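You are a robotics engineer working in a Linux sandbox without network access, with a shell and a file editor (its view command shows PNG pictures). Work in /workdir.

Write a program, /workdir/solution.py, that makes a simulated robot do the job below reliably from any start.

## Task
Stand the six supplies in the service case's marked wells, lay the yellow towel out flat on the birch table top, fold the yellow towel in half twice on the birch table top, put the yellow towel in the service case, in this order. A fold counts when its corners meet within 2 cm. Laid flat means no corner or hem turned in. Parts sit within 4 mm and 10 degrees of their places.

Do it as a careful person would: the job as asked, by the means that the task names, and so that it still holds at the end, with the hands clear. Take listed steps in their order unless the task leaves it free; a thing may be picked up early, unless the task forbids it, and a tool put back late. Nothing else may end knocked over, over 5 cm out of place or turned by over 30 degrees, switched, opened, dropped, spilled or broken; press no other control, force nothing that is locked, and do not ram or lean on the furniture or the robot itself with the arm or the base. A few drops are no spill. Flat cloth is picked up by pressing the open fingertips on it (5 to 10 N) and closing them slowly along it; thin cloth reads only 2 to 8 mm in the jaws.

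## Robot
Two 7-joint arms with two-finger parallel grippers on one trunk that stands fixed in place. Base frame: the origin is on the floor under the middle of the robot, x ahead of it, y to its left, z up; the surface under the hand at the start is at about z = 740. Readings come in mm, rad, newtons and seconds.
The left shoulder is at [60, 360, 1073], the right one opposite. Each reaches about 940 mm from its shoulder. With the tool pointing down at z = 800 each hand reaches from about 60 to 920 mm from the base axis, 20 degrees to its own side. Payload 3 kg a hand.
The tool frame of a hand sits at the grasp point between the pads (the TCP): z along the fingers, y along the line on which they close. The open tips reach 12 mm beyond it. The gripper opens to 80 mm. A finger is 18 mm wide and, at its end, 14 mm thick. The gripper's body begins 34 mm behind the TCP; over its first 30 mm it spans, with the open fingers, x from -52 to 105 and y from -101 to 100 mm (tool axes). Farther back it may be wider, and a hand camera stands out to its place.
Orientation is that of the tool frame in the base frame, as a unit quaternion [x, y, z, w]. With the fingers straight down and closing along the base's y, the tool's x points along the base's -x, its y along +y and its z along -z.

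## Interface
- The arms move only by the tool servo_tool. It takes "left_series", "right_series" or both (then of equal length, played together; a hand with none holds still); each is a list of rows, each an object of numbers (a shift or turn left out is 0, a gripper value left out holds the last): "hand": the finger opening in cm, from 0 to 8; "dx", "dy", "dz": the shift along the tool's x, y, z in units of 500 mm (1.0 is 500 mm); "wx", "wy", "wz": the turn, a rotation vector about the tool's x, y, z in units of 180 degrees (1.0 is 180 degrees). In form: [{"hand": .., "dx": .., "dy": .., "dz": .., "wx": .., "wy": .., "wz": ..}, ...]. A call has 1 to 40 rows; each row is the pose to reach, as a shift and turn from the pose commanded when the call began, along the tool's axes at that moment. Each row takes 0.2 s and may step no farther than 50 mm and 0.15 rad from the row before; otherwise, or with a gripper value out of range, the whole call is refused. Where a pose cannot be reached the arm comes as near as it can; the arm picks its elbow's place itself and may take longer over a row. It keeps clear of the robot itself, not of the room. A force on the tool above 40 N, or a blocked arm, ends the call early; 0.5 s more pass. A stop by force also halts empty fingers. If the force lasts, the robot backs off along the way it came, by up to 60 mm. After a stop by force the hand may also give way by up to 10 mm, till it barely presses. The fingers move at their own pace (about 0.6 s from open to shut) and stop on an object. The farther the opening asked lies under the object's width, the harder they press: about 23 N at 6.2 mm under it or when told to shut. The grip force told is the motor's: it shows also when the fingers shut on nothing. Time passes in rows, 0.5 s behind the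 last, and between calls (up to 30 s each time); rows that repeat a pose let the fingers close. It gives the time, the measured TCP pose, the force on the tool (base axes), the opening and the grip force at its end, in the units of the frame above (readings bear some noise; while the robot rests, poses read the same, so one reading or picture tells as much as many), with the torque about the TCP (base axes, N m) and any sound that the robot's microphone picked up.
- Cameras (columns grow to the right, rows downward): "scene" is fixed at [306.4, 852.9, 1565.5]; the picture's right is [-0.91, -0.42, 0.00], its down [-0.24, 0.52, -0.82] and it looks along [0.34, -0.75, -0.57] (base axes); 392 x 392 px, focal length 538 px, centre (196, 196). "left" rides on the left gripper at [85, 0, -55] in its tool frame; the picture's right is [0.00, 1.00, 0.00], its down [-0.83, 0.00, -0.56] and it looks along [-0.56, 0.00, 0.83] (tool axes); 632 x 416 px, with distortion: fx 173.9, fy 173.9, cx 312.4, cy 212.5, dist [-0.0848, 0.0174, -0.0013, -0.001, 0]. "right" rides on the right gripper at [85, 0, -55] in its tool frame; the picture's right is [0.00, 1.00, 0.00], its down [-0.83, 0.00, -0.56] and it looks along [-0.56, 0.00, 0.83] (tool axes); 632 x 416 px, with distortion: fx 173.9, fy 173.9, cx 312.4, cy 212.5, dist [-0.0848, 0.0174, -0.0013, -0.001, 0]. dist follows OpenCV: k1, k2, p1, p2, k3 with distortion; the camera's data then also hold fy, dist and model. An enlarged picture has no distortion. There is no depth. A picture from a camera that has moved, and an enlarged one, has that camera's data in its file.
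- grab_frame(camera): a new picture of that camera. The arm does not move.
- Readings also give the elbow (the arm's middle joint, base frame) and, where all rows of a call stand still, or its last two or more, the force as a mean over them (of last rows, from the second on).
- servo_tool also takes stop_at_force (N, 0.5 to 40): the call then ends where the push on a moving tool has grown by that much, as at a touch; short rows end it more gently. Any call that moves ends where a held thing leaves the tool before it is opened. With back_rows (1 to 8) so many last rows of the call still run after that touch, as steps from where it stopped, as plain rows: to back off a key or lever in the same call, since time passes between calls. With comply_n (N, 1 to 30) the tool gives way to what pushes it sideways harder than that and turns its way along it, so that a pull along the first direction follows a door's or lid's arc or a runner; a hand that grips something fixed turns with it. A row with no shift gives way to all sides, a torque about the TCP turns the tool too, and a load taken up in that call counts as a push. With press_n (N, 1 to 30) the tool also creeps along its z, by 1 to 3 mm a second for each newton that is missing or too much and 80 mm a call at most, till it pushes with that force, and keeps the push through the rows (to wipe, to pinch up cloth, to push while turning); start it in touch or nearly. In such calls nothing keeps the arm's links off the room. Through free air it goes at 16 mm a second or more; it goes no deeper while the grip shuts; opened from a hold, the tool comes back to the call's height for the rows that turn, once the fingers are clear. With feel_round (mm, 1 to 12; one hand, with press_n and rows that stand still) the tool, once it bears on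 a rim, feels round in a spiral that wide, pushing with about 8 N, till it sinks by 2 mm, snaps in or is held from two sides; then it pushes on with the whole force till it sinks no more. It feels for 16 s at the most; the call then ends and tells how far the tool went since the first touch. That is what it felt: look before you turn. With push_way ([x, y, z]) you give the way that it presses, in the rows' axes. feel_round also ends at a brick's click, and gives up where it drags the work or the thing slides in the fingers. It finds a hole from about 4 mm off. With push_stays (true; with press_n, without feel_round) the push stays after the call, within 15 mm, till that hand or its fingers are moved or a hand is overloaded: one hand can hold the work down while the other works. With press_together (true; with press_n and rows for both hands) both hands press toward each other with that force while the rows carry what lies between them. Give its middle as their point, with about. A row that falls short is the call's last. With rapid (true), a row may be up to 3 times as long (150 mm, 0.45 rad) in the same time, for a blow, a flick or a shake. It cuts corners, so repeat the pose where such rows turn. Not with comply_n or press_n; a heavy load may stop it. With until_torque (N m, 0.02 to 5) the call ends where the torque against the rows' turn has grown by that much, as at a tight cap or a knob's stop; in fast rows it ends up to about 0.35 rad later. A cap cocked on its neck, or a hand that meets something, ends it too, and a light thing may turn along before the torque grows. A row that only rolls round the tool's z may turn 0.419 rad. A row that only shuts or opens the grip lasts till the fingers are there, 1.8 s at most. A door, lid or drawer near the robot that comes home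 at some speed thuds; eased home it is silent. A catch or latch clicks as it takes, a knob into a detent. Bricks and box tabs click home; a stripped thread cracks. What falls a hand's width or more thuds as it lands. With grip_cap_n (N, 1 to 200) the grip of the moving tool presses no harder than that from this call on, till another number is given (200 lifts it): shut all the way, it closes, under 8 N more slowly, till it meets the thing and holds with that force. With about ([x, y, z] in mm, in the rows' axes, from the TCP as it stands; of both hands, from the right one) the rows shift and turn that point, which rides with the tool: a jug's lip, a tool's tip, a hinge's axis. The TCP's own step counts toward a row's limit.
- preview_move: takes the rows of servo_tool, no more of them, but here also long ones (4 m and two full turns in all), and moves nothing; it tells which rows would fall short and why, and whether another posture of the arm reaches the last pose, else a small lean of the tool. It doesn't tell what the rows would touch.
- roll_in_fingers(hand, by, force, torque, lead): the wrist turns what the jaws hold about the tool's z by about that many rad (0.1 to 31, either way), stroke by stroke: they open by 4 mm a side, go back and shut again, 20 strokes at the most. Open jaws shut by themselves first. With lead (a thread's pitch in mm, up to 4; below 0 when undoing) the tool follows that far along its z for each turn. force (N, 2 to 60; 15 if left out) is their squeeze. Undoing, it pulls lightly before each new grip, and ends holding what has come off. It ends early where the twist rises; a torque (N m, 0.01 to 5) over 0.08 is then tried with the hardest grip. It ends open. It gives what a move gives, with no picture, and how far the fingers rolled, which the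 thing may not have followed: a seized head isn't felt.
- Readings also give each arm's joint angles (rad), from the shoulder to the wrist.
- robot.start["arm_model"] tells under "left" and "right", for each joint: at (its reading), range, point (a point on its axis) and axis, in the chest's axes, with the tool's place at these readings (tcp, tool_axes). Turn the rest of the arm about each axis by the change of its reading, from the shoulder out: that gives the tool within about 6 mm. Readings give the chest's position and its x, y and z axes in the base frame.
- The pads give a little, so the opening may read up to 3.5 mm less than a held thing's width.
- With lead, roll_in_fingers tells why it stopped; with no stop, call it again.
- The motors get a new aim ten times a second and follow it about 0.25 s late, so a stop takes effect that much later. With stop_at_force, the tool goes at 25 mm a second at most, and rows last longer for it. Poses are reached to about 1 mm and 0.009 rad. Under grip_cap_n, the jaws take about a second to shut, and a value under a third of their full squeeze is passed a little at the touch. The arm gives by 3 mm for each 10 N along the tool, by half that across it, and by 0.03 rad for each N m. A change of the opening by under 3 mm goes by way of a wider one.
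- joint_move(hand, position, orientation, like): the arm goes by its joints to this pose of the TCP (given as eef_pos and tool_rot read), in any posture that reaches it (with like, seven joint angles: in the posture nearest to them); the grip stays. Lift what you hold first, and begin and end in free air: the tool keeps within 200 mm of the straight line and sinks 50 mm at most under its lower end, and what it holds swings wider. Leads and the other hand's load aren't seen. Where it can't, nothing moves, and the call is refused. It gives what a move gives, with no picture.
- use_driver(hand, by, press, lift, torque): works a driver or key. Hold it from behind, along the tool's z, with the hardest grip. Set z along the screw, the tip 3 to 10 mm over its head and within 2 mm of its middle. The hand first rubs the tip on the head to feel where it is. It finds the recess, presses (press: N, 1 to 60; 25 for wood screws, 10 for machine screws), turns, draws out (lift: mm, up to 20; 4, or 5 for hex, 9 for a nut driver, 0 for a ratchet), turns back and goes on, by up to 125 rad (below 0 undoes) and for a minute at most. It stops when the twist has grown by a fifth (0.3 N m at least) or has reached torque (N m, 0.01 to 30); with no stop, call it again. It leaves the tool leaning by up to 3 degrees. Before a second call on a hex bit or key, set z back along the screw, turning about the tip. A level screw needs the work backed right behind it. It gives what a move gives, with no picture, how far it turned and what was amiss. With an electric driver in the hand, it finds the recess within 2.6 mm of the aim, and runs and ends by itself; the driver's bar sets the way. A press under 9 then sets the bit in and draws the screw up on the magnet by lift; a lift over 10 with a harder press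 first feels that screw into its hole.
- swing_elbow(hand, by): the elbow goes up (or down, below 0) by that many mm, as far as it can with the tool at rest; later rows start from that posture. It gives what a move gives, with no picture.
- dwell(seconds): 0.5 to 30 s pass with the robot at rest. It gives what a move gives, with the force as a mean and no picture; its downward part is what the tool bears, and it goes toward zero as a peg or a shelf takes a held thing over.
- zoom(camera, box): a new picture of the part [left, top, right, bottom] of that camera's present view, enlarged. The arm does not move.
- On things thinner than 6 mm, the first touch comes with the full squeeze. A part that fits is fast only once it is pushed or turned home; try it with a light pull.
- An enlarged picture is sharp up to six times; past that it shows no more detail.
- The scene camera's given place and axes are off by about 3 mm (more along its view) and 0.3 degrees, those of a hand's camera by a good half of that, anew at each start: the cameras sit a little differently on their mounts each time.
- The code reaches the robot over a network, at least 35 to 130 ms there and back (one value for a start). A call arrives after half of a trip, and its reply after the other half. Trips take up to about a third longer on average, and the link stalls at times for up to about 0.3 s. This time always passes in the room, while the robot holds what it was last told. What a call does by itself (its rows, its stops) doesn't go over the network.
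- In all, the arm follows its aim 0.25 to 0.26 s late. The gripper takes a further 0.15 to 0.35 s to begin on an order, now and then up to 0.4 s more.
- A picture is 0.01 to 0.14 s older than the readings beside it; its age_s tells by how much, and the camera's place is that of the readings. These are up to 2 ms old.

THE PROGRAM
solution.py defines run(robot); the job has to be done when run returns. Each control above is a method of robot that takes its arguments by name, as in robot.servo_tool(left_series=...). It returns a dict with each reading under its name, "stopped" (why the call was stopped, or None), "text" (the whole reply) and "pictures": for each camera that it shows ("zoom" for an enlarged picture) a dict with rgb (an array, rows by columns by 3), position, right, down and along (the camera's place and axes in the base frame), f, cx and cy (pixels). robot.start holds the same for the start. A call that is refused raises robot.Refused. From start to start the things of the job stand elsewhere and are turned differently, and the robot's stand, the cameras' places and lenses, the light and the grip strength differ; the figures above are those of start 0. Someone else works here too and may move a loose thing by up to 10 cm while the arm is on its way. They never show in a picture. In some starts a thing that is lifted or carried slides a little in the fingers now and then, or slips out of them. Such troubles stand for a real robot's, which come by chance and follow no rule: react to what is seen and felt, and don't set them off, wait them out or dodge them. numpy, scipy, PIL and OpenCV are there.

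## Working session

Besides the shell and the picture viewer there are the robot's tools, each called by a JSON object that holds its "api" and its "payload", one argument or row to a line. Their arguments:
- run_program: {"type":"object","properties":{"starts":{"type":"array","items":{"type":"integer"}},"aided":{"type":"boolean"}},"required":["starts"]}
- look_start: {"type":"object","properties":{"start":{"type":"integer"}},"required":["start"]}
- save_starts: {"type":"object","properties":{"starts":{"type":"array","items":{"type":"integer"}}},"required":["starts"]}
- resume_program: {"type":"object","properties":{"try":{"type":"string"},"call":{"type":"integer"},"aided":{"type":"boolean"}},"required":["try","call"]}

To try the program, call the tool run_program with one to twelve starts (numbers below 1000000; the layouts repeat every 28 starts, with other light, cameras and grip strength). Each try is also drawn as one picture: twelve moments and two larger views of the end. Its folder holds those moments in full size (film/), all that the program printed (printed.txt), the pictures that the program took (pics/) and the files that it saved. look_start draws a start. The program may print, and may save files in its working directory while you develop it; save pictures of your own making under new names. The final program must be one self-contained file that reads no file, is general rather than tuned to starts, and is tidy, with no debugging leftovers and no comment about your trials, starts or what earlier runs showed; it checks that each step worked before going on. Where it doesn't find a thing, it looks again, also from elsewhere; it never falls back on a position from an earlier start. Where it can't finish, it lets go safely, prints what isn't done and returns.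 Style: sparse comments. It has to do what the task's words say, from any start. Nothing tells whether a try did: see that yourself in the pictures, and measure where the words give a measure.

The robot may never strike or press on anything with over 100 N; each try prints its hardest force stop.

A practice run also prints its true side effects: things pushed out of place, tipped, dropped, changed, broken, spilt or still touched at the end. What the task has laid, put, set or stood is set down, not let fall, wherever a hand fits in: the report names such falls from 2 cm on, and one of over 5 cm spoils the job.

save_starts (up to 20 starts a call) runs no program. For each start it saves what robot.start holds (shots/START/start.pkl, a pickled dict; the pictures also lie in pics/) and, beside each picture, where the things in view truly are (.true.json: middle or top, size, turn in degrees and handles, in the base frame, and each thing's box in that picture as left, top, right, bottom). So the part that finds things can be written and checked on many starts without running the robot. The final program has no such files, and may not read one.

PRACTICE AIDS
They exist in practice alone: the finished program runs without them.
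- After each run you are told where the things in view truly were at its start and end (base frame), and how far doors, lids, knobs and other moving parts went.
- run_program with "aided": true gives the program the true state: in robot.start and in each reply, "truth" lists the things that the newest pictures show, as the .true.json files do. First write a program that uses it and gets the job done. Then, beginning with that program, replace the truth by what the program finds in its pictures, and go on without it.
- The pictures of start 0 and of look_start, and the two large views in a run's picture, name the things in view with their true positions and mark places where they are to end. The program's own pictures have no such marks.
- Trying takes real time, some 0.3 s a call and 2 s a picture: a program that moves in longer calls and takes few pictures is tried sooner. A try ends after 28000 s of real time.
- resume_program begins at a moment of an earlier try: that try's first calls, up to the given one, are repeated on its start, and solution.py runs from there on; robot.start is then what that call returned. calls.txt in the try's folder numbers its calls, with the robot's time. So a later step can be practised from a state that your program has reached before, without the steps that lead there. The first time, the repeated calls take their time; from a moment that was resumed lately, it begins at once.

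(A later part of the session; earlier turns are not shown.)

View /workdir/v/scenes0.png

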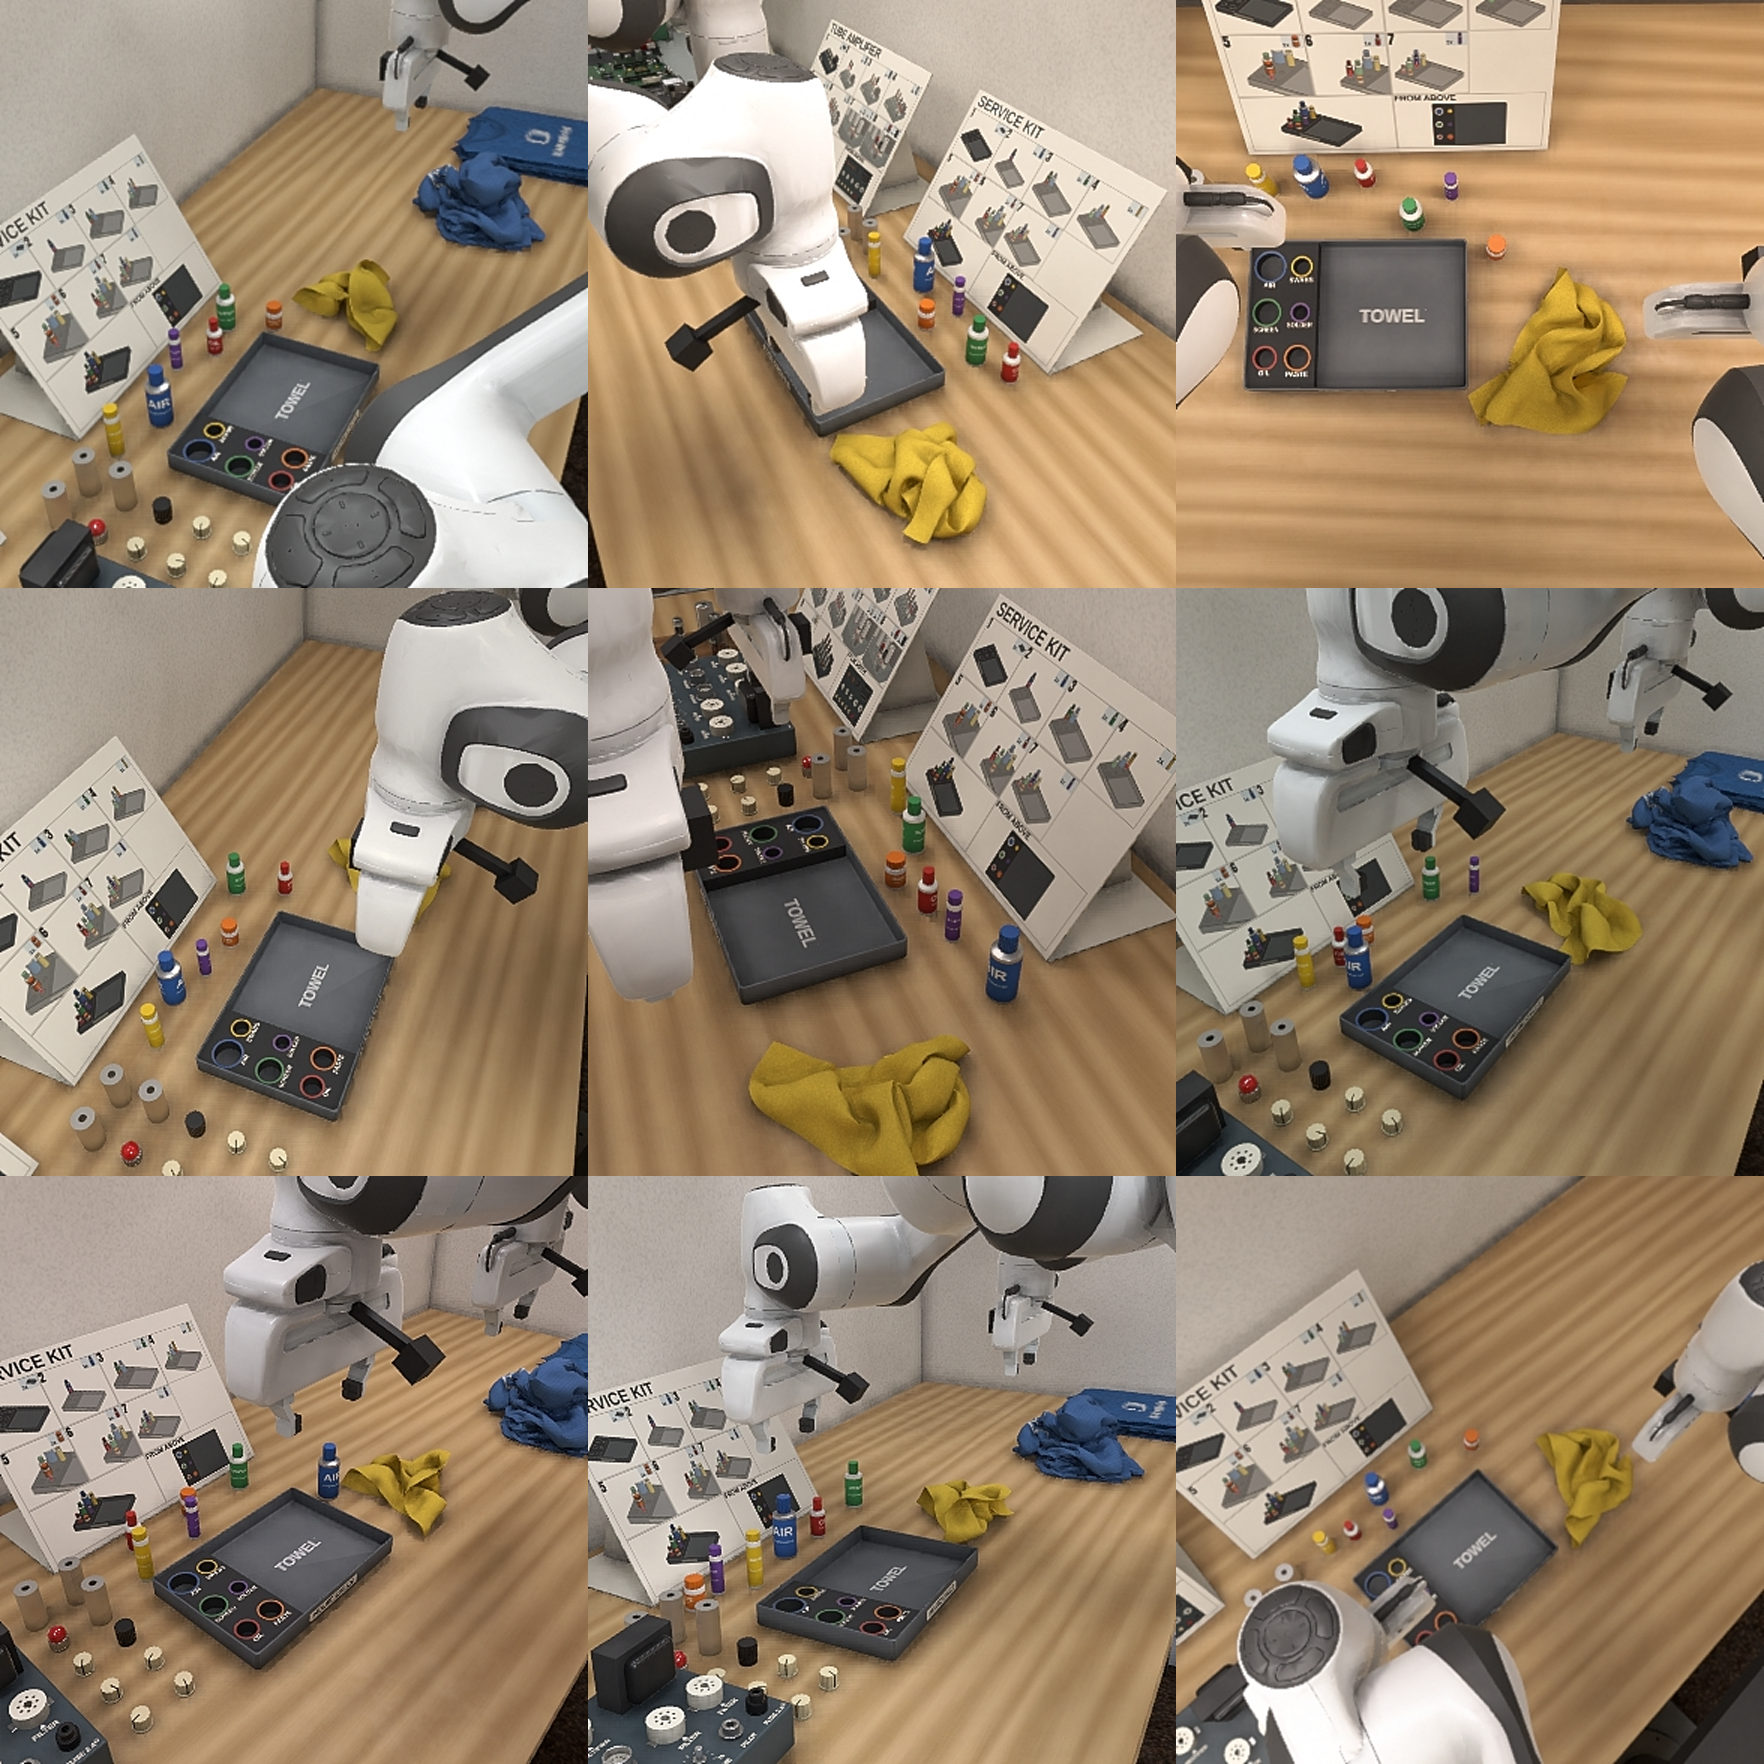

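View /workdir/v/scenes1.png

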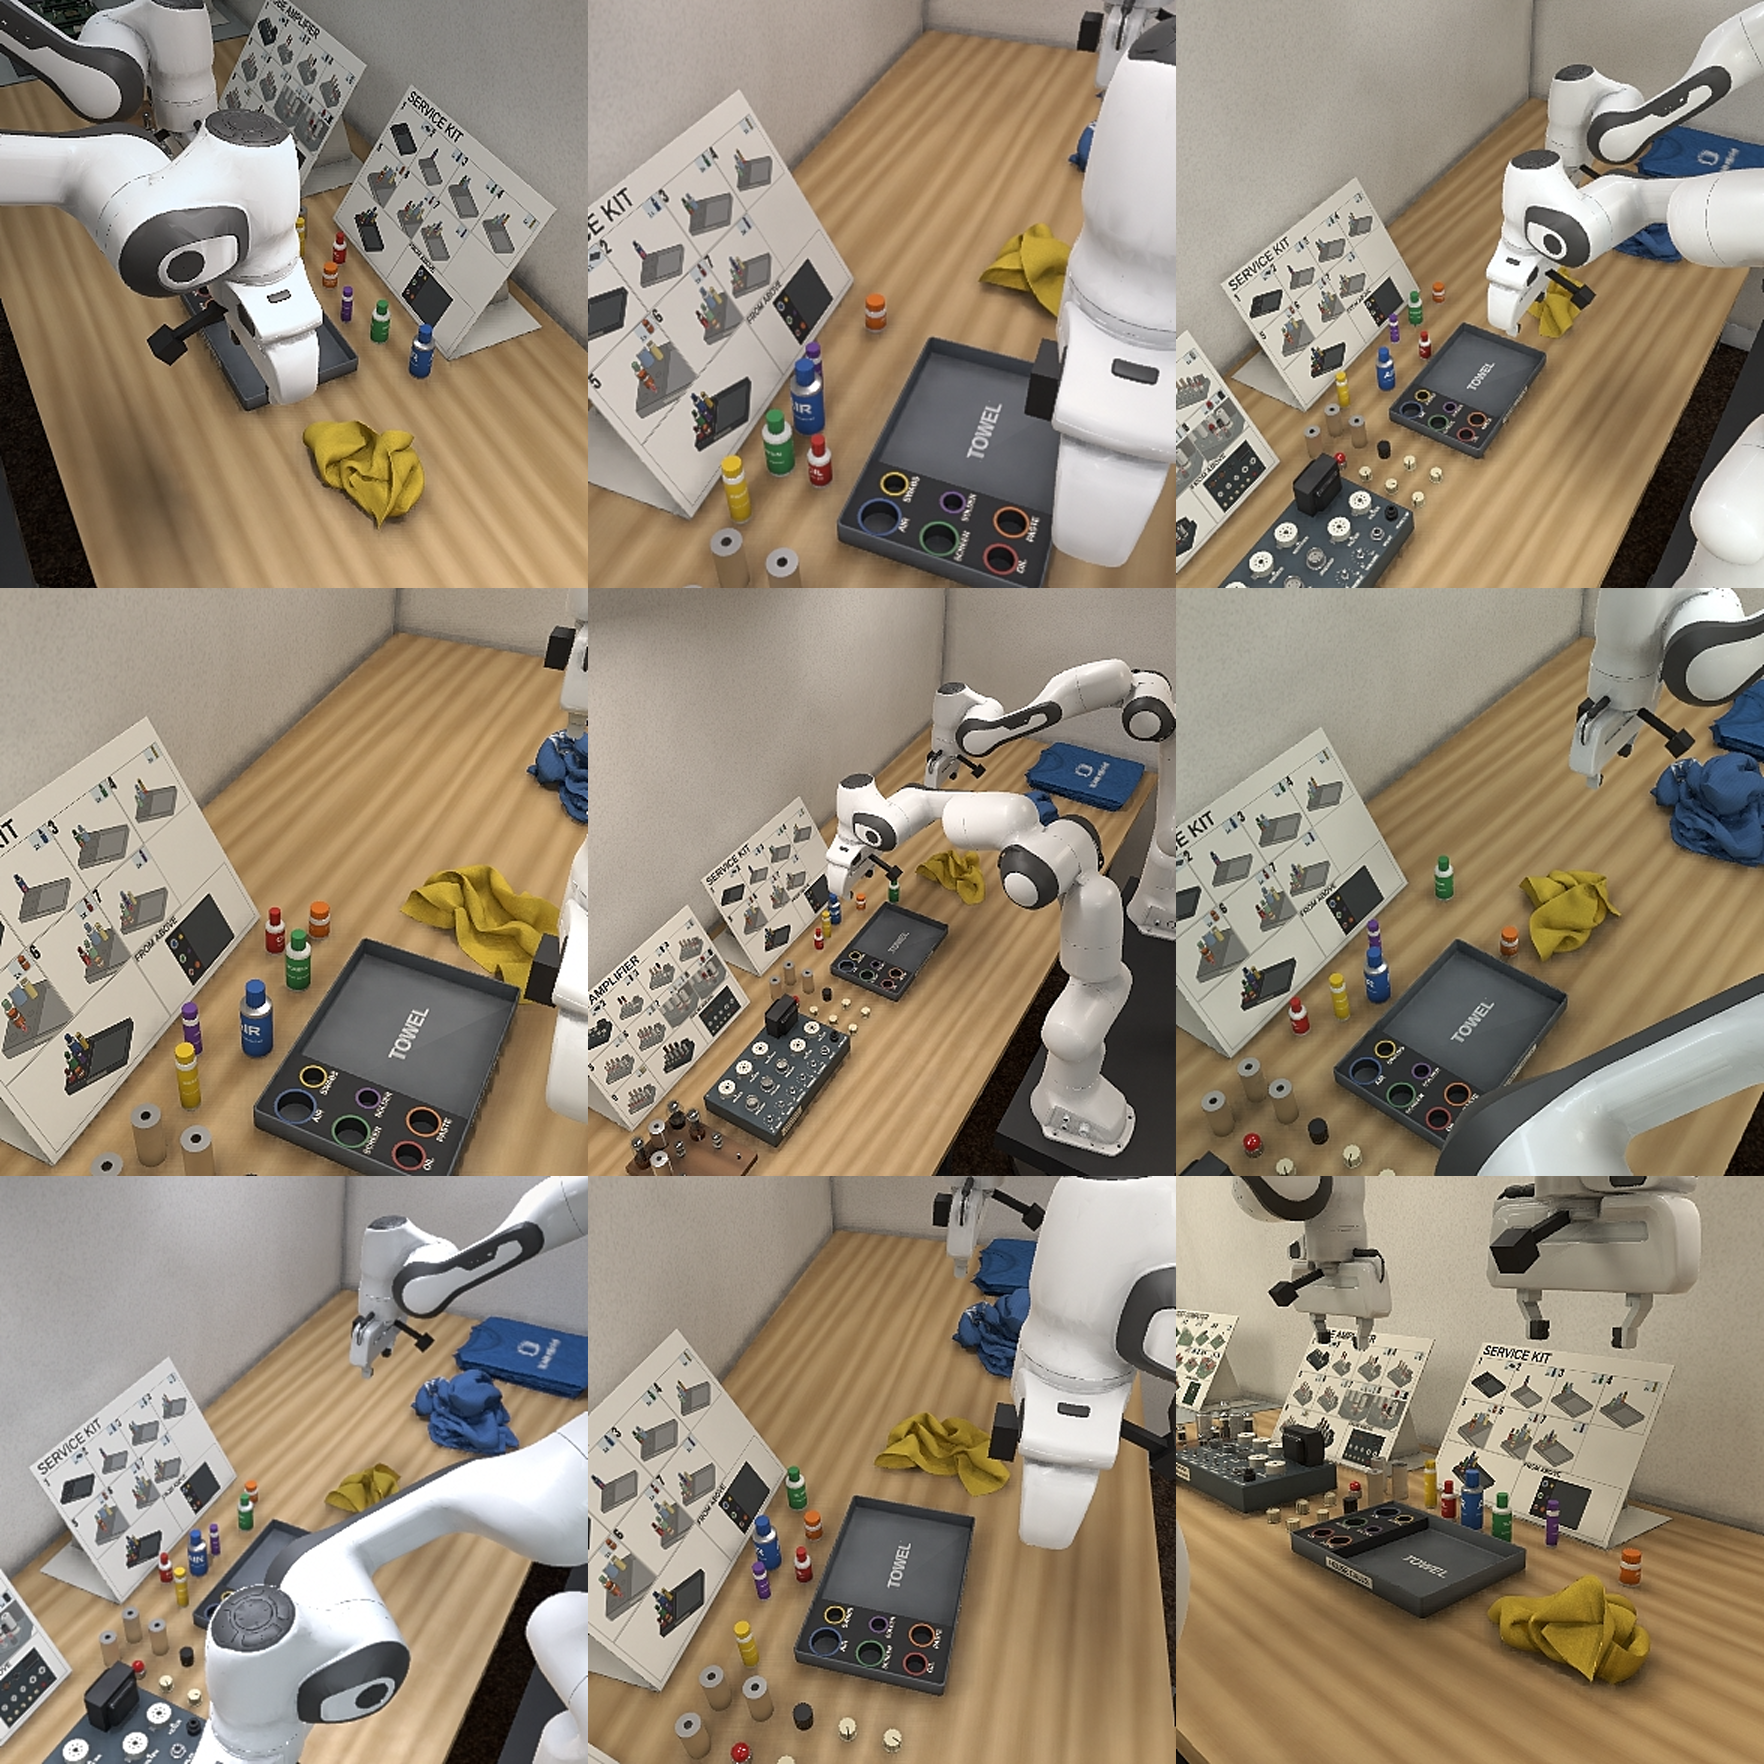

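```bash
cd /workdir; cat > summ.py <<'E'
import json,pickle,sys
for i in range(18):
    s=pickle.load(open(f'shots/{i}/start.pkl','rb'))
    print('==',i,s['left_eef_pos'],s['left_tool_rot'],s['right_eef_pos'],s['right_tool_rot'],s['chest position'],s['pictures']['scene']['position'],s['pictures']['scene']['f'],s['pictures']['left']['f'],s['pictures']['right']['f'],s['pictures']['left']['rgb'].shape,s['pictures']['scene']['rgb'].shape)
    T={}
    for c in ('scene','left','right'):
        for t in json.load(open(f'shots/{i}/pics/000_{c}.true.json'))['things']: T[t['name']]=t
    print('; '.join(f"{n[:12]} {[int(a) for a in t.get('centre',t.get('top'))]} {[int(a) for a in t.get('size',[])]}"+(f" y{t['yaw']:.0f}" if 'top' in t else '') for n,t in T.items()))
E
python3 summ.py
```

```text
== 0 [372.8, 640.1, 1007.0] [0.0, 1.0, 0.0, 0.0] [627.5, -303.4, 1072.9] [0.0, 1.0, 0.0, 0.0] [-0.1, -0.1, 1072.8] [ 306.4  852.9 1565.5] 538.5 173.9 173.9 (416, 632, 3) (392, 392, 3)
air duster c [828, 158, 789] [35, 35, 98]; screen clean [848, -76, 781] [30, 30, 82]; foam swab tu [849, 237, 782] [21, 21, 85]; thermal past [776, -109, 763] [27, 27, 46]; fan oil bott [833, -10, 773] [24, 24, 66]; solder coil  [869, 47, 776] [18, 18, 72]; yellow towel [671, -217, 762] []; birch table  [711, 15, 740] [2280, 830] y90; service case [671, 47, 747] [197, 194] y90; tube amplifi [691, 565, 799] [300, 190, 119]; preamp tube [699, 777, 782] [22, 22, 57]; blue t-shirt [556, -604, 781] []
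== 1 [546.3, 30.3, 1050.0] [0.0, 1.0, 0.0, 0.0] [464.8, -313.3, 991.5] [0.0, 1.0, 0.0, 0.0] [0.2, 0.0, 1073.0] [ 306.4 -745.7 1426.7] 442.0 173.9 173.9 (416, 632, 3) (392, 392, 3)
air duster c [819, 12, 789] [35, 35, 98]; screen clean [790, -180, 781] [30, 30, 82]; foam swab tu [765, 86, 782] [21, 21, 85]; thermal past [769, -75, 763] [27, 27, 46]; fan oil bott [810, -236, 773] [24, 24, 66]; solder coil  [829, -76, 776] [18, 18, 72]; yellow towel [598, -334, 763] []; birch table  [661, -135, 740] [2280, 830] y90; service case [621, -60, 756] [290, 200, 33]; amplifier kn [627, 215, 749] [21, 21, 19]; fuse cap [683, 155, 753] [24, 24, 27]; tube shield [739, 155, 771] [29, 28, 63]
== 2 [646.4, 253.5, 1053.2] [0.0, 1.0, 0.0, 0.0] [561.8, -253.4, 1067.4] [0.0, 1.0, 0.0, 0.0] [-0.1, 0.1, 1073.1] [ 467.6   -9.8 1708.9] 477.9 173.9 173.9 (416, 632, 3) (392, 392, 3)
air duster c [805, 205, 789] [35, 35, 98]; screen clean [754, 69, 781] [30, 30, 82]; foam swab tu [799, 270, 782] [21, 21, 85]; thermal past [711, -44, 763] [27, 27, 46]; fan oil bott [814, 135, 773] [24, 24, 66]; solder coil  [792, 16, 776] [18, 18, 72]; yellow towel [572, -133, 759] []; birch table  [661, 65, 740] [2280, 830] y90; service case [621, 140, 756] [290, 200, 33]; tube shield [795, 355, 771] [29, 28, 63]; fuse cap [683, 355, 753] [24, 24, 27]; amplifier kn [627, 415, 749] [21, 21, 19]
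== 3 [499.3, 250.2, 1073.4] [0.0, 1.0, 0.0, 0.0] [537.8, -213.5, 1038.8] [0.0, 1.0, 0.0, 0.0] [-0.0, -0.0, 1072.9] [ 448.7  663.1 1501.7] 406.6 173.9 173.9 (416, 632, 3) (392, 392, 3)
air duster c [809, 240, 789] [35, 35, 98]; screen clean [820, 2, 781] [30, 30, 82]; foam swab tu [793, 318, 782] [21, 21, 85]; thermal past [778, 113, 763] [27, 27, 46]; fan oil bott [739, -26, 773] [24, 24, 66]; solder coil  [786, 182, 776] [18, 18, 72]; yellow towel [585, -127, 759] []; birch table  [661, 115, 740] [2280, 830] y90; service case [621, 190, 756] [290, 200, 33]; amplifier kn [627, 465, 749] [21, 21, 19]; blue t-shirt [506, -504, 781] []; fuse cap [683, 405, 753] [24, 24, 27]
== 4 [641.4, 178.7, 988.1] [0.0, 1.0, 0.0, 0.0] [441.9, -263.0, 1083.9] [0.0, 1.0, 0.0, 0.0] [-0.2, 0.0, 1072.9] [ 442.9 -649.6 1428.4] 538.5 173.9 173.9 (416, 632, 3) (392, 392, 3)
air duster c [796, -143, 789] [35, 35, 98]; screen clean [811, 134, 781] [30, 30, 82]; foam swab tu [826, 222, 782] [21, 21, 85]; thermal past [760, 75, 763] [27, 27, 46]; fan oil bott [777, 15, 773] [24, 24, 66]; solder coil  [784, -43, 776] [18, 18, 72]; yellow towel [615, -237, 760] []; birch table  [661, 15, 740] [2280, 830] y90; service case [621, 90, 756] [290, 200, 33]; tube shield [795, 305, 771] [29, 28, 63]; fuse cap [683, 305, 753] [24, 24, 27]; amplifier kn [627, 365, 749] [21, 21, 19]
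== 5 [574.1, 321.5, 1072.6] [0.0, 1.0, 0.0, 0.0] [522.2, -169.2, 1066.7] [0.0, 1.0, 0.0, 0.0] [0.2, -0.1, 1072.9] [ 262.1  663.5 1324.7] 397.3 173.9 173.9 (416, 632, 3) (392, 392, 3)
air duster c [768, 193, 789] [35, 35, 98]; screen clean [823, -56, 781] [30, 30, 82]; foam swab tu [828, 239, 782] [21, 21, 85]; thermal past [830, 113, 763] [27, 27, 46]; fan oil bott [823, 173, 773] [24, 24, 66]; solder coil  [769, -114, 776] [18, 18, 72]; yellow towel [572, -147, 760] []; birch table  [661, 65, 740] [2280, 830] y90; service case [621, 140, 756] [290, 200, 33]; amplifier kn [627, 415, 749] [21, 21, 19]; fuse cap [683, 355, 753] [24, 24, 27]; tube shield [739, 355, 771] [29, 28, 63]
== 6 [486.0, 217.3, 1082.9] [-0.001, 1.0, 0.0, 0.0] [495.7, -214.8, 1052.0] [0.0, 1.0, 0.0, 0.0] [0.1, 0.0, 1073.1] [ 183.   607.5 1324.8] 395.5 173.9 173.9 (416, 632, 3) (392, 392, 3)
air duster c [688, -60, 789] [35, 35, 98]; screen clean [823, 18, 781] [30, 30, 82]; foam swab tu [757, 268, 782] [21, 21, 85]; thermal past [825, 129, 763] [27, 27, 46]; fan oil bott [821, 239, 773] [24, 24, 66]; solder coil  [776, 163, 776] [18, 18, 72]; yellow towel [590, -158, 761] []; birch table  [661, 65, 740] [2280, 830] y90; service case [621, 140, 756] [290, 200, 33]; amplifier kn [627, 415, 749] [21, 21, 19]; fuse cap [683, 355, 753] [24, 24, 27]; tube shield [739, 355, 771] [29, 28, 63]
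== 7 [694.3, 31.6, 993.0] [0.0, 1.0, 0.0, 0.0] [536.2, -415.0, 1010.9] [0.0, 1.0, 0.0, 0.0] [-0.1, -0.0, 1073.0] [ 167.3  832.4 1276.9] 538.5 173.9 173.9 (416, 632, 3) (392, 392, 3)
air duster c [803, -113, 789] [35, 35, 98]; screen clean [807, -342, 781] [30, 30, 82]; foam swab tu [786, -8, 782] [21, 21, 85]; thermal past [822, 79, 763] [27, 27, 46]; fan oil bott [796, -200, 773] [24, 24, 66]; solder coil  [821, 32, 776] [18, 18, 72]; yellow towel [601, -370, 764] []; birch table  [661, -135, 740] [2280, 830] y90; service case [621, -60, 756] [290, 200, 33]; tube shield [795, 215, 771] [29, 28, 63]; fuse cap [683, 155, 753] [24, 24, 27]; amplifier kn [571, 155, 749] [21, 21, 19]
== 8 [565.3, 228.1, 1037.7] [0.0, 1.0, 0.0, 0.0] [513.0, -284.9, 1010.4] [0.0, 1.0, 0.0, 0.0] [-0.1, -0.0, 1073.0] [ 451.9  165.3 1715.4] 380.8 173.9 173.9 (416, 632, 3) (392, 392, 3)
air duster c [810, 54, 789] [35, 35, 98]; screen clean [812, -43, 781] [30, 30, 82]; foam swab tu [795, 178, 782] [21, 21, 85]; thermal past [771, -136, 763] [27, 27, 46]; fan oil bott [785, 131, 773] [24, 24, 66]; solder coil  [753, 70, 776] [18, 18, 72]; yellow towel [586, -249, 760] []; birch table  [661, -35, 740] [2280, 830] y90; service case [621, -3, 747] [197, 194] y90; amplifier kn [683, 315, 749] [21, 21, 19]; fuse cap [683, 255, 753] [24, 24, 27]; tube shield [739, 255, 771] [29, 28, 63]
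== 9 [548.0, 126.0, 1022.4] [0.0, 1.0, 0.0, 0.0] [458.0, -309.5, 1090.5] [0.0, 1.0, 0.0, 0.0] [-0.1, 0.0, 1073.1] [ 238.3 -846.6 1718.1] 538.5 173.9 173.9 (416, 632, 3) (392, 392, 3)
air duster c [810, -147, 789] [35, 35, 98]; screen clean [790, -53, 781] [30, 30, 82]; foam swab tu [765, 201, 782] [21, 21, 85]; thermal past [778, 102, 763] [27, 27, 46]; fan oil bott [825, 153, 773] [24, 24, 66]; solder coil  [761, 10, 776] [18, 18, 72]; yellow towel [636, -295, 765] []; birch table  [661, -35, 740] [2280, 830] y90; service case [621, 40, 756] [290, 200, 33]; amplifier kn [627, 315, 749] [21, 21, 19]; fuse cap [683, 255, 753] [24, 24, 27]; tube shield [739, 255, 771] [29, 28, 63]
== 10 [504.1, 377.6, 1010.9] [0.0, 1.0, 0.0, 0.0] [575.6, -206.8, 1015.4] [0.0, 1.0, 0.0, 0.0] [-0.2, 0.1, 1072.8] [ 526.2  719.7 1406.5] 508.0 173.9 173.9 (416, 632, 3) (392, 392, 3)
air duster c [810, 206, 789] [35, 35, 98]; screen clean [814, 270, 781] [30, 30, 82]; foam swab tu [824, 341, 782] [21, 21, 85]; thermal past [803, 20, 763] [27, 27, 46]; fan oil bott [767, 271, 773] [24, 24, 66]; solder coil  [827, 154, 776] [18, 18, 72]; yellow towel [619, -157, 762] []; birch table  [661, 115, 740] [2280, 830] y90; service case [621, 190, 756] [290, 200, 33]; amplifier kn [683, 465, 749] [21, 21, 19]; fuse cap [683, 405, 753] [24, 24, 27]
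== 11 [477.7, 206.9, 1069.9] [0.0, 1.0, 0.0, 0.0] [585.9, -186.9, 1015.5] [0.0, 1.0, 0.0, 0.0] [-0.1, 0.0, 1073.1] [  70.3 1109.1 1935.1] 538.5 173.9 173.9 (416, 632, 3) (392, 392, 3)
air duster c [777, 206, 789] [35, 35, 98]; screen clean [828, 16, 781] [30, 30, 82]; foam swab tu [819, 292, 782] [21, 21, 85]; thermal past [821, -70, 763] [27, 27, 46]; fan oil bott [754, 97, 773] [24, 24, 66]; solder coil  [834, 91, 776] [18, 18, 72]; yellow towel [610, -200, 761] []; birch table  [661, 65, 740] [2280, 830] y90; service case [621, 140, 756] [290, 200, 33]; amplifier kn [627, 415, 749] [21, 21, 19]; fuse cap [683, 355, 753] [24, 24, 27]; tube shield [739, 355, 771] [29, 28, 63]
== 12 [441.8, 267.2, 988.6] [0.0, 1.0, 0.0, 0.0] [542.8, -189.9, 1041.0] [-0.001, 1.0, 0.0, 0.0] [0.0, 0.0, 1073.0] [ 458.9  710.  1449.4] 538.5 173.9 173.9 (416, 632, 3) (392, 392, 3)
air duster c [767, 188, 789] [35, 35, 98]; screen clean [771, 78, 781] [30, 30, 82]; foam swab tu [794, 286, 782] [21, 21, 85]; thermal past [788, -18, 763] [27, 27, 46]; fan oil bott [825, 36, 773] [24, 24, 66]; solder coil  [828, 226, 776] [18, 18, 72]; yellow towel [595, -134, 759] []; birch table  [661, 65, 740] [2280, 830] y90; service case [621, 140, 756] [290, 200, 33]; amplifier kn [683, 415, 749] [21, 21, 19]; fuse cap [683, 355, 753] [24, 24, 27]
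== 13 [644.2, 255.3, 1063.1] [0.0, 1.0, 0.0, 0.0] [658.8, -226.6, 1058.5] [0.0, 1.0, 0.0, 0.0] [-0.0, -0.0, 1073.0] [-104.9 1463.2 2278.6] 538.5 173.9 173.9 (416, 632, 3) (392, 392, 3)
air duster c [817, 109, 789] [35, 35, 98]; screen clean [718, -50, 781] [30, 30, 82]; foam swab tu [803, 169, 782] [21, 21, 85]; thermal past [782, 25, 763] [27, 27, 46]; fan oil bott [798, 216, 773] [24, 24, 66]; solder coil  [854, -91, 776] [18, 18, 72]; yellow towel [617, -233, 761] []; birch table  [661, 65, 740] [2280, 830] y90; service case [621, 140, 756] [290, 200, 33]; tube shield [795, 355, 771] [29, 28, 63]; fuse cap [683, 355, 753] [24, 24, 27]; amplifier kn [627, 415, 749] [21, 21, 19]
== 14 [303.1, 702.1, 1051.8] [0.0, 1.0, 0.0, 0.0] [594.2, -107.8, 1032.3] [0.0, 1.0, 0.0, 0.0] [0.1, -0.1, 1073.0] [ 229.9  778.1 1676.1] 527.6 173.9 173.9 (416, 632, 3) (392, 392, 3)
air duster c [766, 233, 789] [35, 35, 98]; screen clean [812, 3, 781] [30, 30, 82]; foam swab tu [786, 292, 782] [21, 21, 85]; thermal past [653, 50, 763] [27, 27, 46]; fan oil bott [819, 344, 773] [24, 24, 66]; solder coil  [821, 173, 776] [18, 18, 72]; yellow towel [613, -76, 764] []; birch table  [661, 165, 740] [2280, 830] y90; service case [621, 197, 747] [197, 194] y90; blue t-shirt [506, -454, 781] []; tube amplifi [641, 715, 799] [300, 190, 119]; amplifier kn [571, 515, 749] [21, 21, 19]
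== 15 [347.8, 665.3, 1054.9] [0.0, 1.0, 0.0, 0.0] [625.9, -263.5, 1027.1] [0.0, 1.0, 0.0, 0.0] [-0.2, -0.0, 1073.1] [ 105.7 1047.3 1841.9] 538.5 173.9 173.9 (416, 632, 3) (392, 392, 3)
air duster c [787, 165, 789] [35, 35, 98]; screen clean [773, 15, 781] [30, 30, 82]; foam swab tu [765, 249, 782] [21, 21, 85]; thermal past [806, -62, 763] [27, 27, 46]; fan oil bott [826, 214, 773] [24, 24, 66]; solder coil  [785, 110, 776] [18, 18, 72]; yellow towel [576, -178, 765] []; birch table  [661, 65, 740] [2280, 830] y90; service case [621, 97, 747] [197, 194] y90; blue t-shirt [506, -554, 781] []; tube amplifi [641, 615, 799] [300, 190, 119]; preamp tube [649, 827, 782] [22, 22, 57]
== 16 [464.7, 239.6, 1088.7] [0.0, 1.0, 0.0, 0.0] [604.6, -256.3, 1079.8] [0.0, 1.0, 0.0, 0.0] [0.1, 0.1, 1073.2] [ 512.2  642.1 1488.5] 402.4 173.9 173.9 (416, 632, 3) (392, 392, 3)
air duster c [814, 136, 789] [35, 35, 98]; screen clean [814, 12, 781] [30, 30, 82]; foam swab tu [778, 296, 782] [21, 21, 85]; thermal past [766, 68, 763] [27, 27, 46]; fan oil bott [754, 150, 773] [24, 24, 66]; solder coil  [800, 195, 776] [18, 18, 72]; yellow towel [609, -172, 759] []; birch table  [661, 65, 740] [2280, 830] y90; service case [621, 140, 756] [290, 200, 33]; amplifier kn [627, 415, 749] [21, 21, 19]; fuse cap [683, 355, 753] [24, 24, 27]; blue t-shirt [506, -554, 781] []
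== 17 [644.3, 201.7, 1045.0] [0.0, 1.0, 0.0, 0.0] [557.5, -282.4, 1094.9] [0.0, 1.0, 0.0, 0.0] [0.1, -0.0, 1073.1] [  51.4 -634.7 1148.9] 442.0 173.9 173.9 (416, 632, 3) (392, 392, 3)
air duster c [778, 57, 789] [35, 35, 98]; screen clean [764, -19, 781] [30, 30, 82]; foam swab tu [800, 178, 782] [21, 21, 85]; thermal past [786, -229, 763] [27, 27, 46]; fan oil bott [784, 117, 773] [24, 24, 66]; solder coil  [812, -78, 776] [18, 18, 72]; yellow towel [605, -268, 765] []; birch table  [661, -35, 740] [2280, 830] y90; service case [621, 40, 756] [290, 200, 33]; tube shield [795, 255, 771] [29, 28, 63]; fuse cap [683, 255, 753] [24, 24, 27]; amplifier kn [627, 315, 749] [21, 21, 19]
```

```bash
cd /workdir; mkdir -p src; cat > src/base0.py <<'E'
import time, pickle
import numpy as np, cv2
from scipy.spatial.transform import Rotation as Rot

DOWN = np.diag([-1.0, 1.0, -1.0])
def rz(a): return Rot.from_rotvec([0, 0, a]).as_matrix()
def ry(a): return Rot.from_rotvec([0, a, 0]).as_matrix()
def rx(a): return Rot.from_rotvec([a, 0, 0]).as_matrix()
def ori(yaw=0, pitch=0, roll=0):
    # pitch>0: fingers point forward (along yaw)
    return rz(np.radians(yaw)) @ ry(-np.radians(pitch)) @ rx(np.radians(roll)) @ DOWN

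class Rig:
    def __init__(s, robot):
        s.r = robot; s.last = robot.start; s.n = 0
    def pose(s, h):
        return np.array(s.last[h + '_eef_pos'], float), Rot.from_quat(s.last[h + '_tool_rot']).as_matrix()
    def force(s, h): return np.array(s.last[h + '_wrist_force'])
    def gap(s, h): return s.last[h + '_finger_gap']
    def go(s, goals, step=40, turn=0.13, hold=0, **kw):
        # goals: hand -> (pos, R, gap mm)
        P = {h: s.pose(h) for h in goals}
        G = {h: (P[h][0] if g[0] is None else np.array(g[0], float), P[h][1] if g[1] is None else g[1], g[2]) for h, g in goals.items()}
        n = 1
        for h in G:
            n = max(n, np.linalg.norm(G[h][0] - P[h][0]) / step, Rot.from_matrix(P[h][1].T @ G[h][1]).magnitude() / turn)
        n = int(np.ceil(n))
        m = min(n, 40 - hold)
        ser = {}
        for h in G:
            d = P[h][1].T @ (G[h][0] - P[h][0]) / 500; w = Rot.from_matrix(P[h][1].T @ G[h][1]).as_rotvec() / np.pi
            rows = []
            for i in list(range(1, m + 1)) + [m] * hold:
                t = i / n
                row = dict(zip(('dx', 'dy', 'dz', 'wx', 'wy', 'wz'), map(float, np.r_[d, w] * t)))
                if G[h][2] is not None: row['hand'] = G[h][2] / 10
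                rows.append(row)
            ser[h + '_series'] = rows
        s.last = s.r.servo_tool(**ser, **kw)
        if s.last['stopped']: print('  stopped:', s.last['stopped'])
        elif m < n: return s.go(G, step, turn, hold, **kw)
        return s.last
    def move(s, h, p=None, R=None, gap=None, **kw): return s.go({h: (p, R, gap)}, **kw)
    def keep(s, rep, name):
        pickle.dump({k: v for k, v in rep.items()}, open(f'{name}.pkl', 'wb'))
    def frame(s, cam, name=None):
        rep = s.r.grab_frame(camera=cam)
        if name: s.keep(rep, name)
        s.pic = rep
        return rep['pictures'][cam]
    def zoom(s, cam, box, name=None):
        rep = s.r.zoom(camera=cam, box=[int(b) for b in box])
        if name: s.keep(rep, name)
        s.pic = rep
        return rep['pictures']['zoom']
def thing(rep, name):
    for t in rep.get('truth', []) if isinstance(rep.get('truth'), list) else rep.get('truth', {}).get('things', []):
        if t['name'] == name: return t
def project(c, P):
    Q = (np.atleast_2d(P) - c['position']) @ np.array([c['right'], c['down'], c['along']]).T
    x, y = Q[:, 0] / Q[:, 2], Q[:, 1] / Q[:, 2]
    if c.get('dist') is not None:
        k1, k2, p1, p2, k3 = c['dist']; r = x * x + y * y; k = 1 + r * (k1 + r * (k2 + r * k3))
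        x, y = x * k + 2 * p1 * x * y + p2 * (r + 2 * x * x), y * k + p1 * (r + 2 * y * y) + 2 * p2 * x * y
    return np.c_[x * c['f'] + c['cx'], y * c.get('fy', c['f']) + c['cy']]
E
cat > src/e1.py <<'E'
def run(robot):
    g = Rig(robot)
    print(type(robot.start['truth']))
    tw = thing(robot.start, 'yellow towel'); print(tw)
    c = np.array(tw['centre'])
    t0 = time.time()
    r = g.go({'left': ([620, 240, 950], ori(0, -20), 80), 'right': ([c[0] + 40, c[1], 950], ori(0, -30), 80)})
    print(time.time() - t0, r['text'], list(r.keys()), list(r['pictures'].keys()))
    t0 = time.time()
    g.frame('left', 'l0'); print(time.time() - t0, g.pic['text'], list(g.pic.keys()))
    z = g.zoom('left', [232, 140, 392, 260], 'l1'); print(g.pic['text'], {k: (v if k != 'rgb' else v.shape) for k, v in z.items()})
    g.frame('right', 'r0')
    z = g.zoom('right', [212, 100, 412, 300], 'r1'); print({k: (v if k != 'rgb' else v.shape) for k, v in z.items()})
    z = g.zoom('right', [212, 100, 300, 188], 'r2'); print({k: (v if k != 'rgb' else v.shape) for k, v in z.items()})
    z = g.zoom('scene', [180, 160, 320, 300], 's1'); print({k: (v if k != 'rgb' else v.shape) for k, v in z.items()})
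    print(time.time() - t0, g.pic['time_s'] if 'time_s' in g.pic else None)
    k = np.array(tw['own_corners']); k = k[np.argmax(np.linalg.norm(k[:, :2] - c[:2], axis=1) + 0.3 * k[:, 0])]
    print('corner', k)
    k[:2] += 18 * (c - k)[:2] / np.linalg.norm((c - k)[:2])
    g.move('right', [k[0], k[1], 830], ori(), 40)
    r = g.move('right', [k[0], k[1], 745], stop_at_force=5, step=10); print(r['text'])
    r = robot.servo_tool(right_series=[{'hand': h} for h in (4, 4, 3.5, 3, 2.5, 2, 1.5, 1, .5, 0, 0)], press_n=7); g.last = r; print(r['text'])
    r = g.move('right', [k[0], k[1], 900], step=25); print(r['text'])
    r = g.go({'right': ([550, -150, 1250], None, None), 'left': ([520, 180, 1000], ori(-90, 56), 80)}, step=25); print(r['text'])
    g.frame('left', 'l2'); print(thing(g.pic, 'yellow towel'))
    g.zoom('left', [190, 60, 440, 350], 'l3'); print(thing(g.pic, 'yellow towel'))
    g.frame('right', 'r3'); print(thing(g.pic, 'yellow towel'))
    print(time.time() - t0)
E
cat src/base0.py src/e1.py > solution.py
```

```text
(no output)
```

{"api": "run_program", "payload": {
  "starts": [2],
  "aided": true
}}

```text
start 2: the program ran to its end; ended at 16 s after 15 calls; force stops 1, the hardest at 40 N; side effects: none; picture: runs/002_start2/film.png
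truly, at the start (base frame, mm): air duster can middle [805.0, 205.0, 789.0], turned -64.0 degrees; screen cleaner bottle middle [754.0, 69.0, 781.0], turned 169.0 degrees; foam swab tube middle [799.0, 270.0, 782.0], turned -26.0 degrees; thermal paste jar middle [711.0, -44.0, 763.0], turned -108.0 degrees; fan oil bottle middle [814.0, 135.0, 773.0], turned -86.0 degrees; solder coil tube middle [792.0, 16.0, 776.0], turned -65.0 degrees; yellow towel middle [572.0, -133.0, 759.0], its own corners [[688.0, -130.0, 744.0], [641.0, -169.0, 741.0], [538.0, -218.0, 741.0], [514.0, -4.0, 741.0]], 29% lying open; birch table top top [661.0, 65.0, 740.0], turned 90.0 degrees; service case top [621.0, 97.0, 747.0], turned 90.0 degrees; tube shield middle [739.0, 355.0, 771.0], turned -90.0 degrees; service case middle [621.0, 140.0, 756.0], turned -90.0 degrees; fuse cap middle [683.0, 355.0, 753.0], turned -90.0 degrees; amplifier knob middle [627.0, 355.0, 749.0], turned -110.0 degrees; amplifier knob middle [571.0, 355.0, 749.0], turned -65.0 degrees; tube shield middle [795.0, 355.0, 771.0], turned -90.0 degrees; amplifier knob middle [627.0, 415.0, 749.0], turned -30.0 degrees
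truly, at the end (base frame, mm): air duster can middle [805.0, 205.0, 789.0], turned -64.0 degrees; screen cleaner bottle middle [754.0, 69.0, 781.0], turned 169.0 degrees; foam swab tube middle [799.0, 270.0, 782.0], turned -26.0 degrees; thermal paste jar middle [711.0, -44.0, 763.0], turned -108.0 degrees; fan oil bottle middle [814.0, 135.0, 773.0], turned -86.0 degrees; solder coil tube middle [792.0, 16.0, 776.0], turned -65.0 degrees; yellow towel middle [572.0, -133.0, 759.0], its own corners [[683.0, -137.0, 744.0], [642.0, -169.0, 741.0], [537.0, -218.0, 741.0], [514.0, -4.0, 741.0]], 29% lying open; birch table top top [661.0, 65.0, 740.0], turned 90.0 degrees; service case top [621.0, 97.0, 747.0], turned 90.0 degrees; service case middle [621.0, 140.0, 756.0], turned -90.0 degrees; amplifier knob middle [571.0, 355.0, 749.0], turned -65.0 degrees; amplifier knob middle [627.0, 355.0, 749.0], turned -110.0 degrees; fuse cap middle [683.0, 355.0, 753.0], turned -90.0 degrees; amplifier knob middle [571.0, 415.0, 749.0], turned -130.0 degrees; tube shield middle [739.0, 355.0, 771.0], turned -90.0 degrees; amplifier knob middle [627.0, 415.0, 749.0], turned -30.0 degrees
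finger_gap: 79.9
left_grasp_force: 0.0
left_joint angles: [0.115, 0.408, 0.086, 1.791, 0.031, 1.286, 0.187]
left_elbow: [259.4, 331.4, 1327.6]
right_eef_pos: [669.4, -129.6, 899.1]
right_tool_rot: [-0.001, 1.0, 0.001, 0.002]
right_wrist_force: [0.6, 0.2, 0.2]
right_moment: [0.02, 0.0, 0.01]
right_finger_gap: 30.0
right_grasp_force: 0.0
right_joint angles: [0.279, 0.511, 0.091, 1.815, -0.061, 0.813, 0.398]
right_elbow: [275.5, -290.0, 1306.3]
right joints allow a turn about the tool's z of: [2.269, -4.538]
chest position: [-0.0, 0.1, 1073.1]
chest axes: [[1.0, 0.0, -0.0001], [0.0, 1.0, 0.0], [0.0001, 0.0, 1.0]]
stops so far: 1, the hardest at 40 N
time_s: 15.8
left_eef_pos: [520.7, 180.6, 1000.2]
left_tool_rot: [0.624, 0.625, -0.331, 0.334]
left_wrist_force: [0.0, 0.0, 0.5]
left_moment: [-0.01, 0.0, -0.01]
left_finger_gap: 79.9
left_grasp_force: 0.0
left_joint angles: [-0.075, -0.024, 0.176, 2.424, 1.215, 1.084, -2.285]
left_elbow: [134.9, 350.8, 1391.4]
right_eef_pos: [549.3, -150.0, 1250.7]
right_tool_rot: [-0.001, 1.0, 0.001, 0.003]
right_wrist_force: [-0.1, 0.0, -0.8]
right_moment: [0.01, 0.0, 0.0]
right_finger_gap: 30.0
right_grasp_force: 0.0
right_joint angles: [0.274, -0.084, 0.126, 1.707, 0.01, 1.515, 0.396]
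right_elbow: [111.8, -334.3, 1393.5]
left joints allow a turn about the tool's z of: [1.222, -4.189]
right joints allow a turn about the tool's z of: [1.571, -4.014]
chest position: [-0.1, -0.0, 1073.1]
chest axes: [[1.0, 0.0, 0.0], [0.0, 1.0, 0.0001], [0.0, -0.0001, 1.0]]
stops so far: 1, the hardest at 40 N
{'name': 'yellow towel', 'centre': [572.0, -133.0, 759.0], 'corners': [[464.0, -143.0, 741.0], [537.0, -218.0, 741.0], [683.0, -137.0, 744.0], [514.0, -4.0, 741.0]], 'top_z': 802.0, 'own_corners': [[683.0, -137.0, 744.0], [642.0, -169.0, 741.0], [537.0, -218.0, 741.0], [514.0, -4.0, 741.0]], 'lies_open': 0.29}
{'name': 'yellow towel', 'centre': [572.0, -133.0, 759.0], 'corners': [[464.0, -143.0, 741.0], [537.0, -218.0, 741.0], [683.0, -137.0, 744.0], [514.0, -4.0, 741.0]], 'top_z': 802.0, 'own_corners': [[683.0, -137.0, 744.0], [642.0, -169.0, 741.0], [537.0, -218.0, 741.0], [514.0, -4.0, 741.0]], 'lies_open': 0.29}
{'name': 'yellow towel', 'centre': [572.0, -133.0, 759.0], 'corners': [[464.0, -143.0, 741.0], [537.0, -218.0, 741.0], [683.0, -137.0, 744.0], [514.0, -4.0, 741.0]], 'top_z': 802.0, 'own_corners': [[683.0, -137.0, 744.0], [642.0, -169.0, 741.0], [537.0, -218.0, 741.0], [514.0, -4.0, 741.0]], 'lies_open': 0.29}
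19.80559253692627
```

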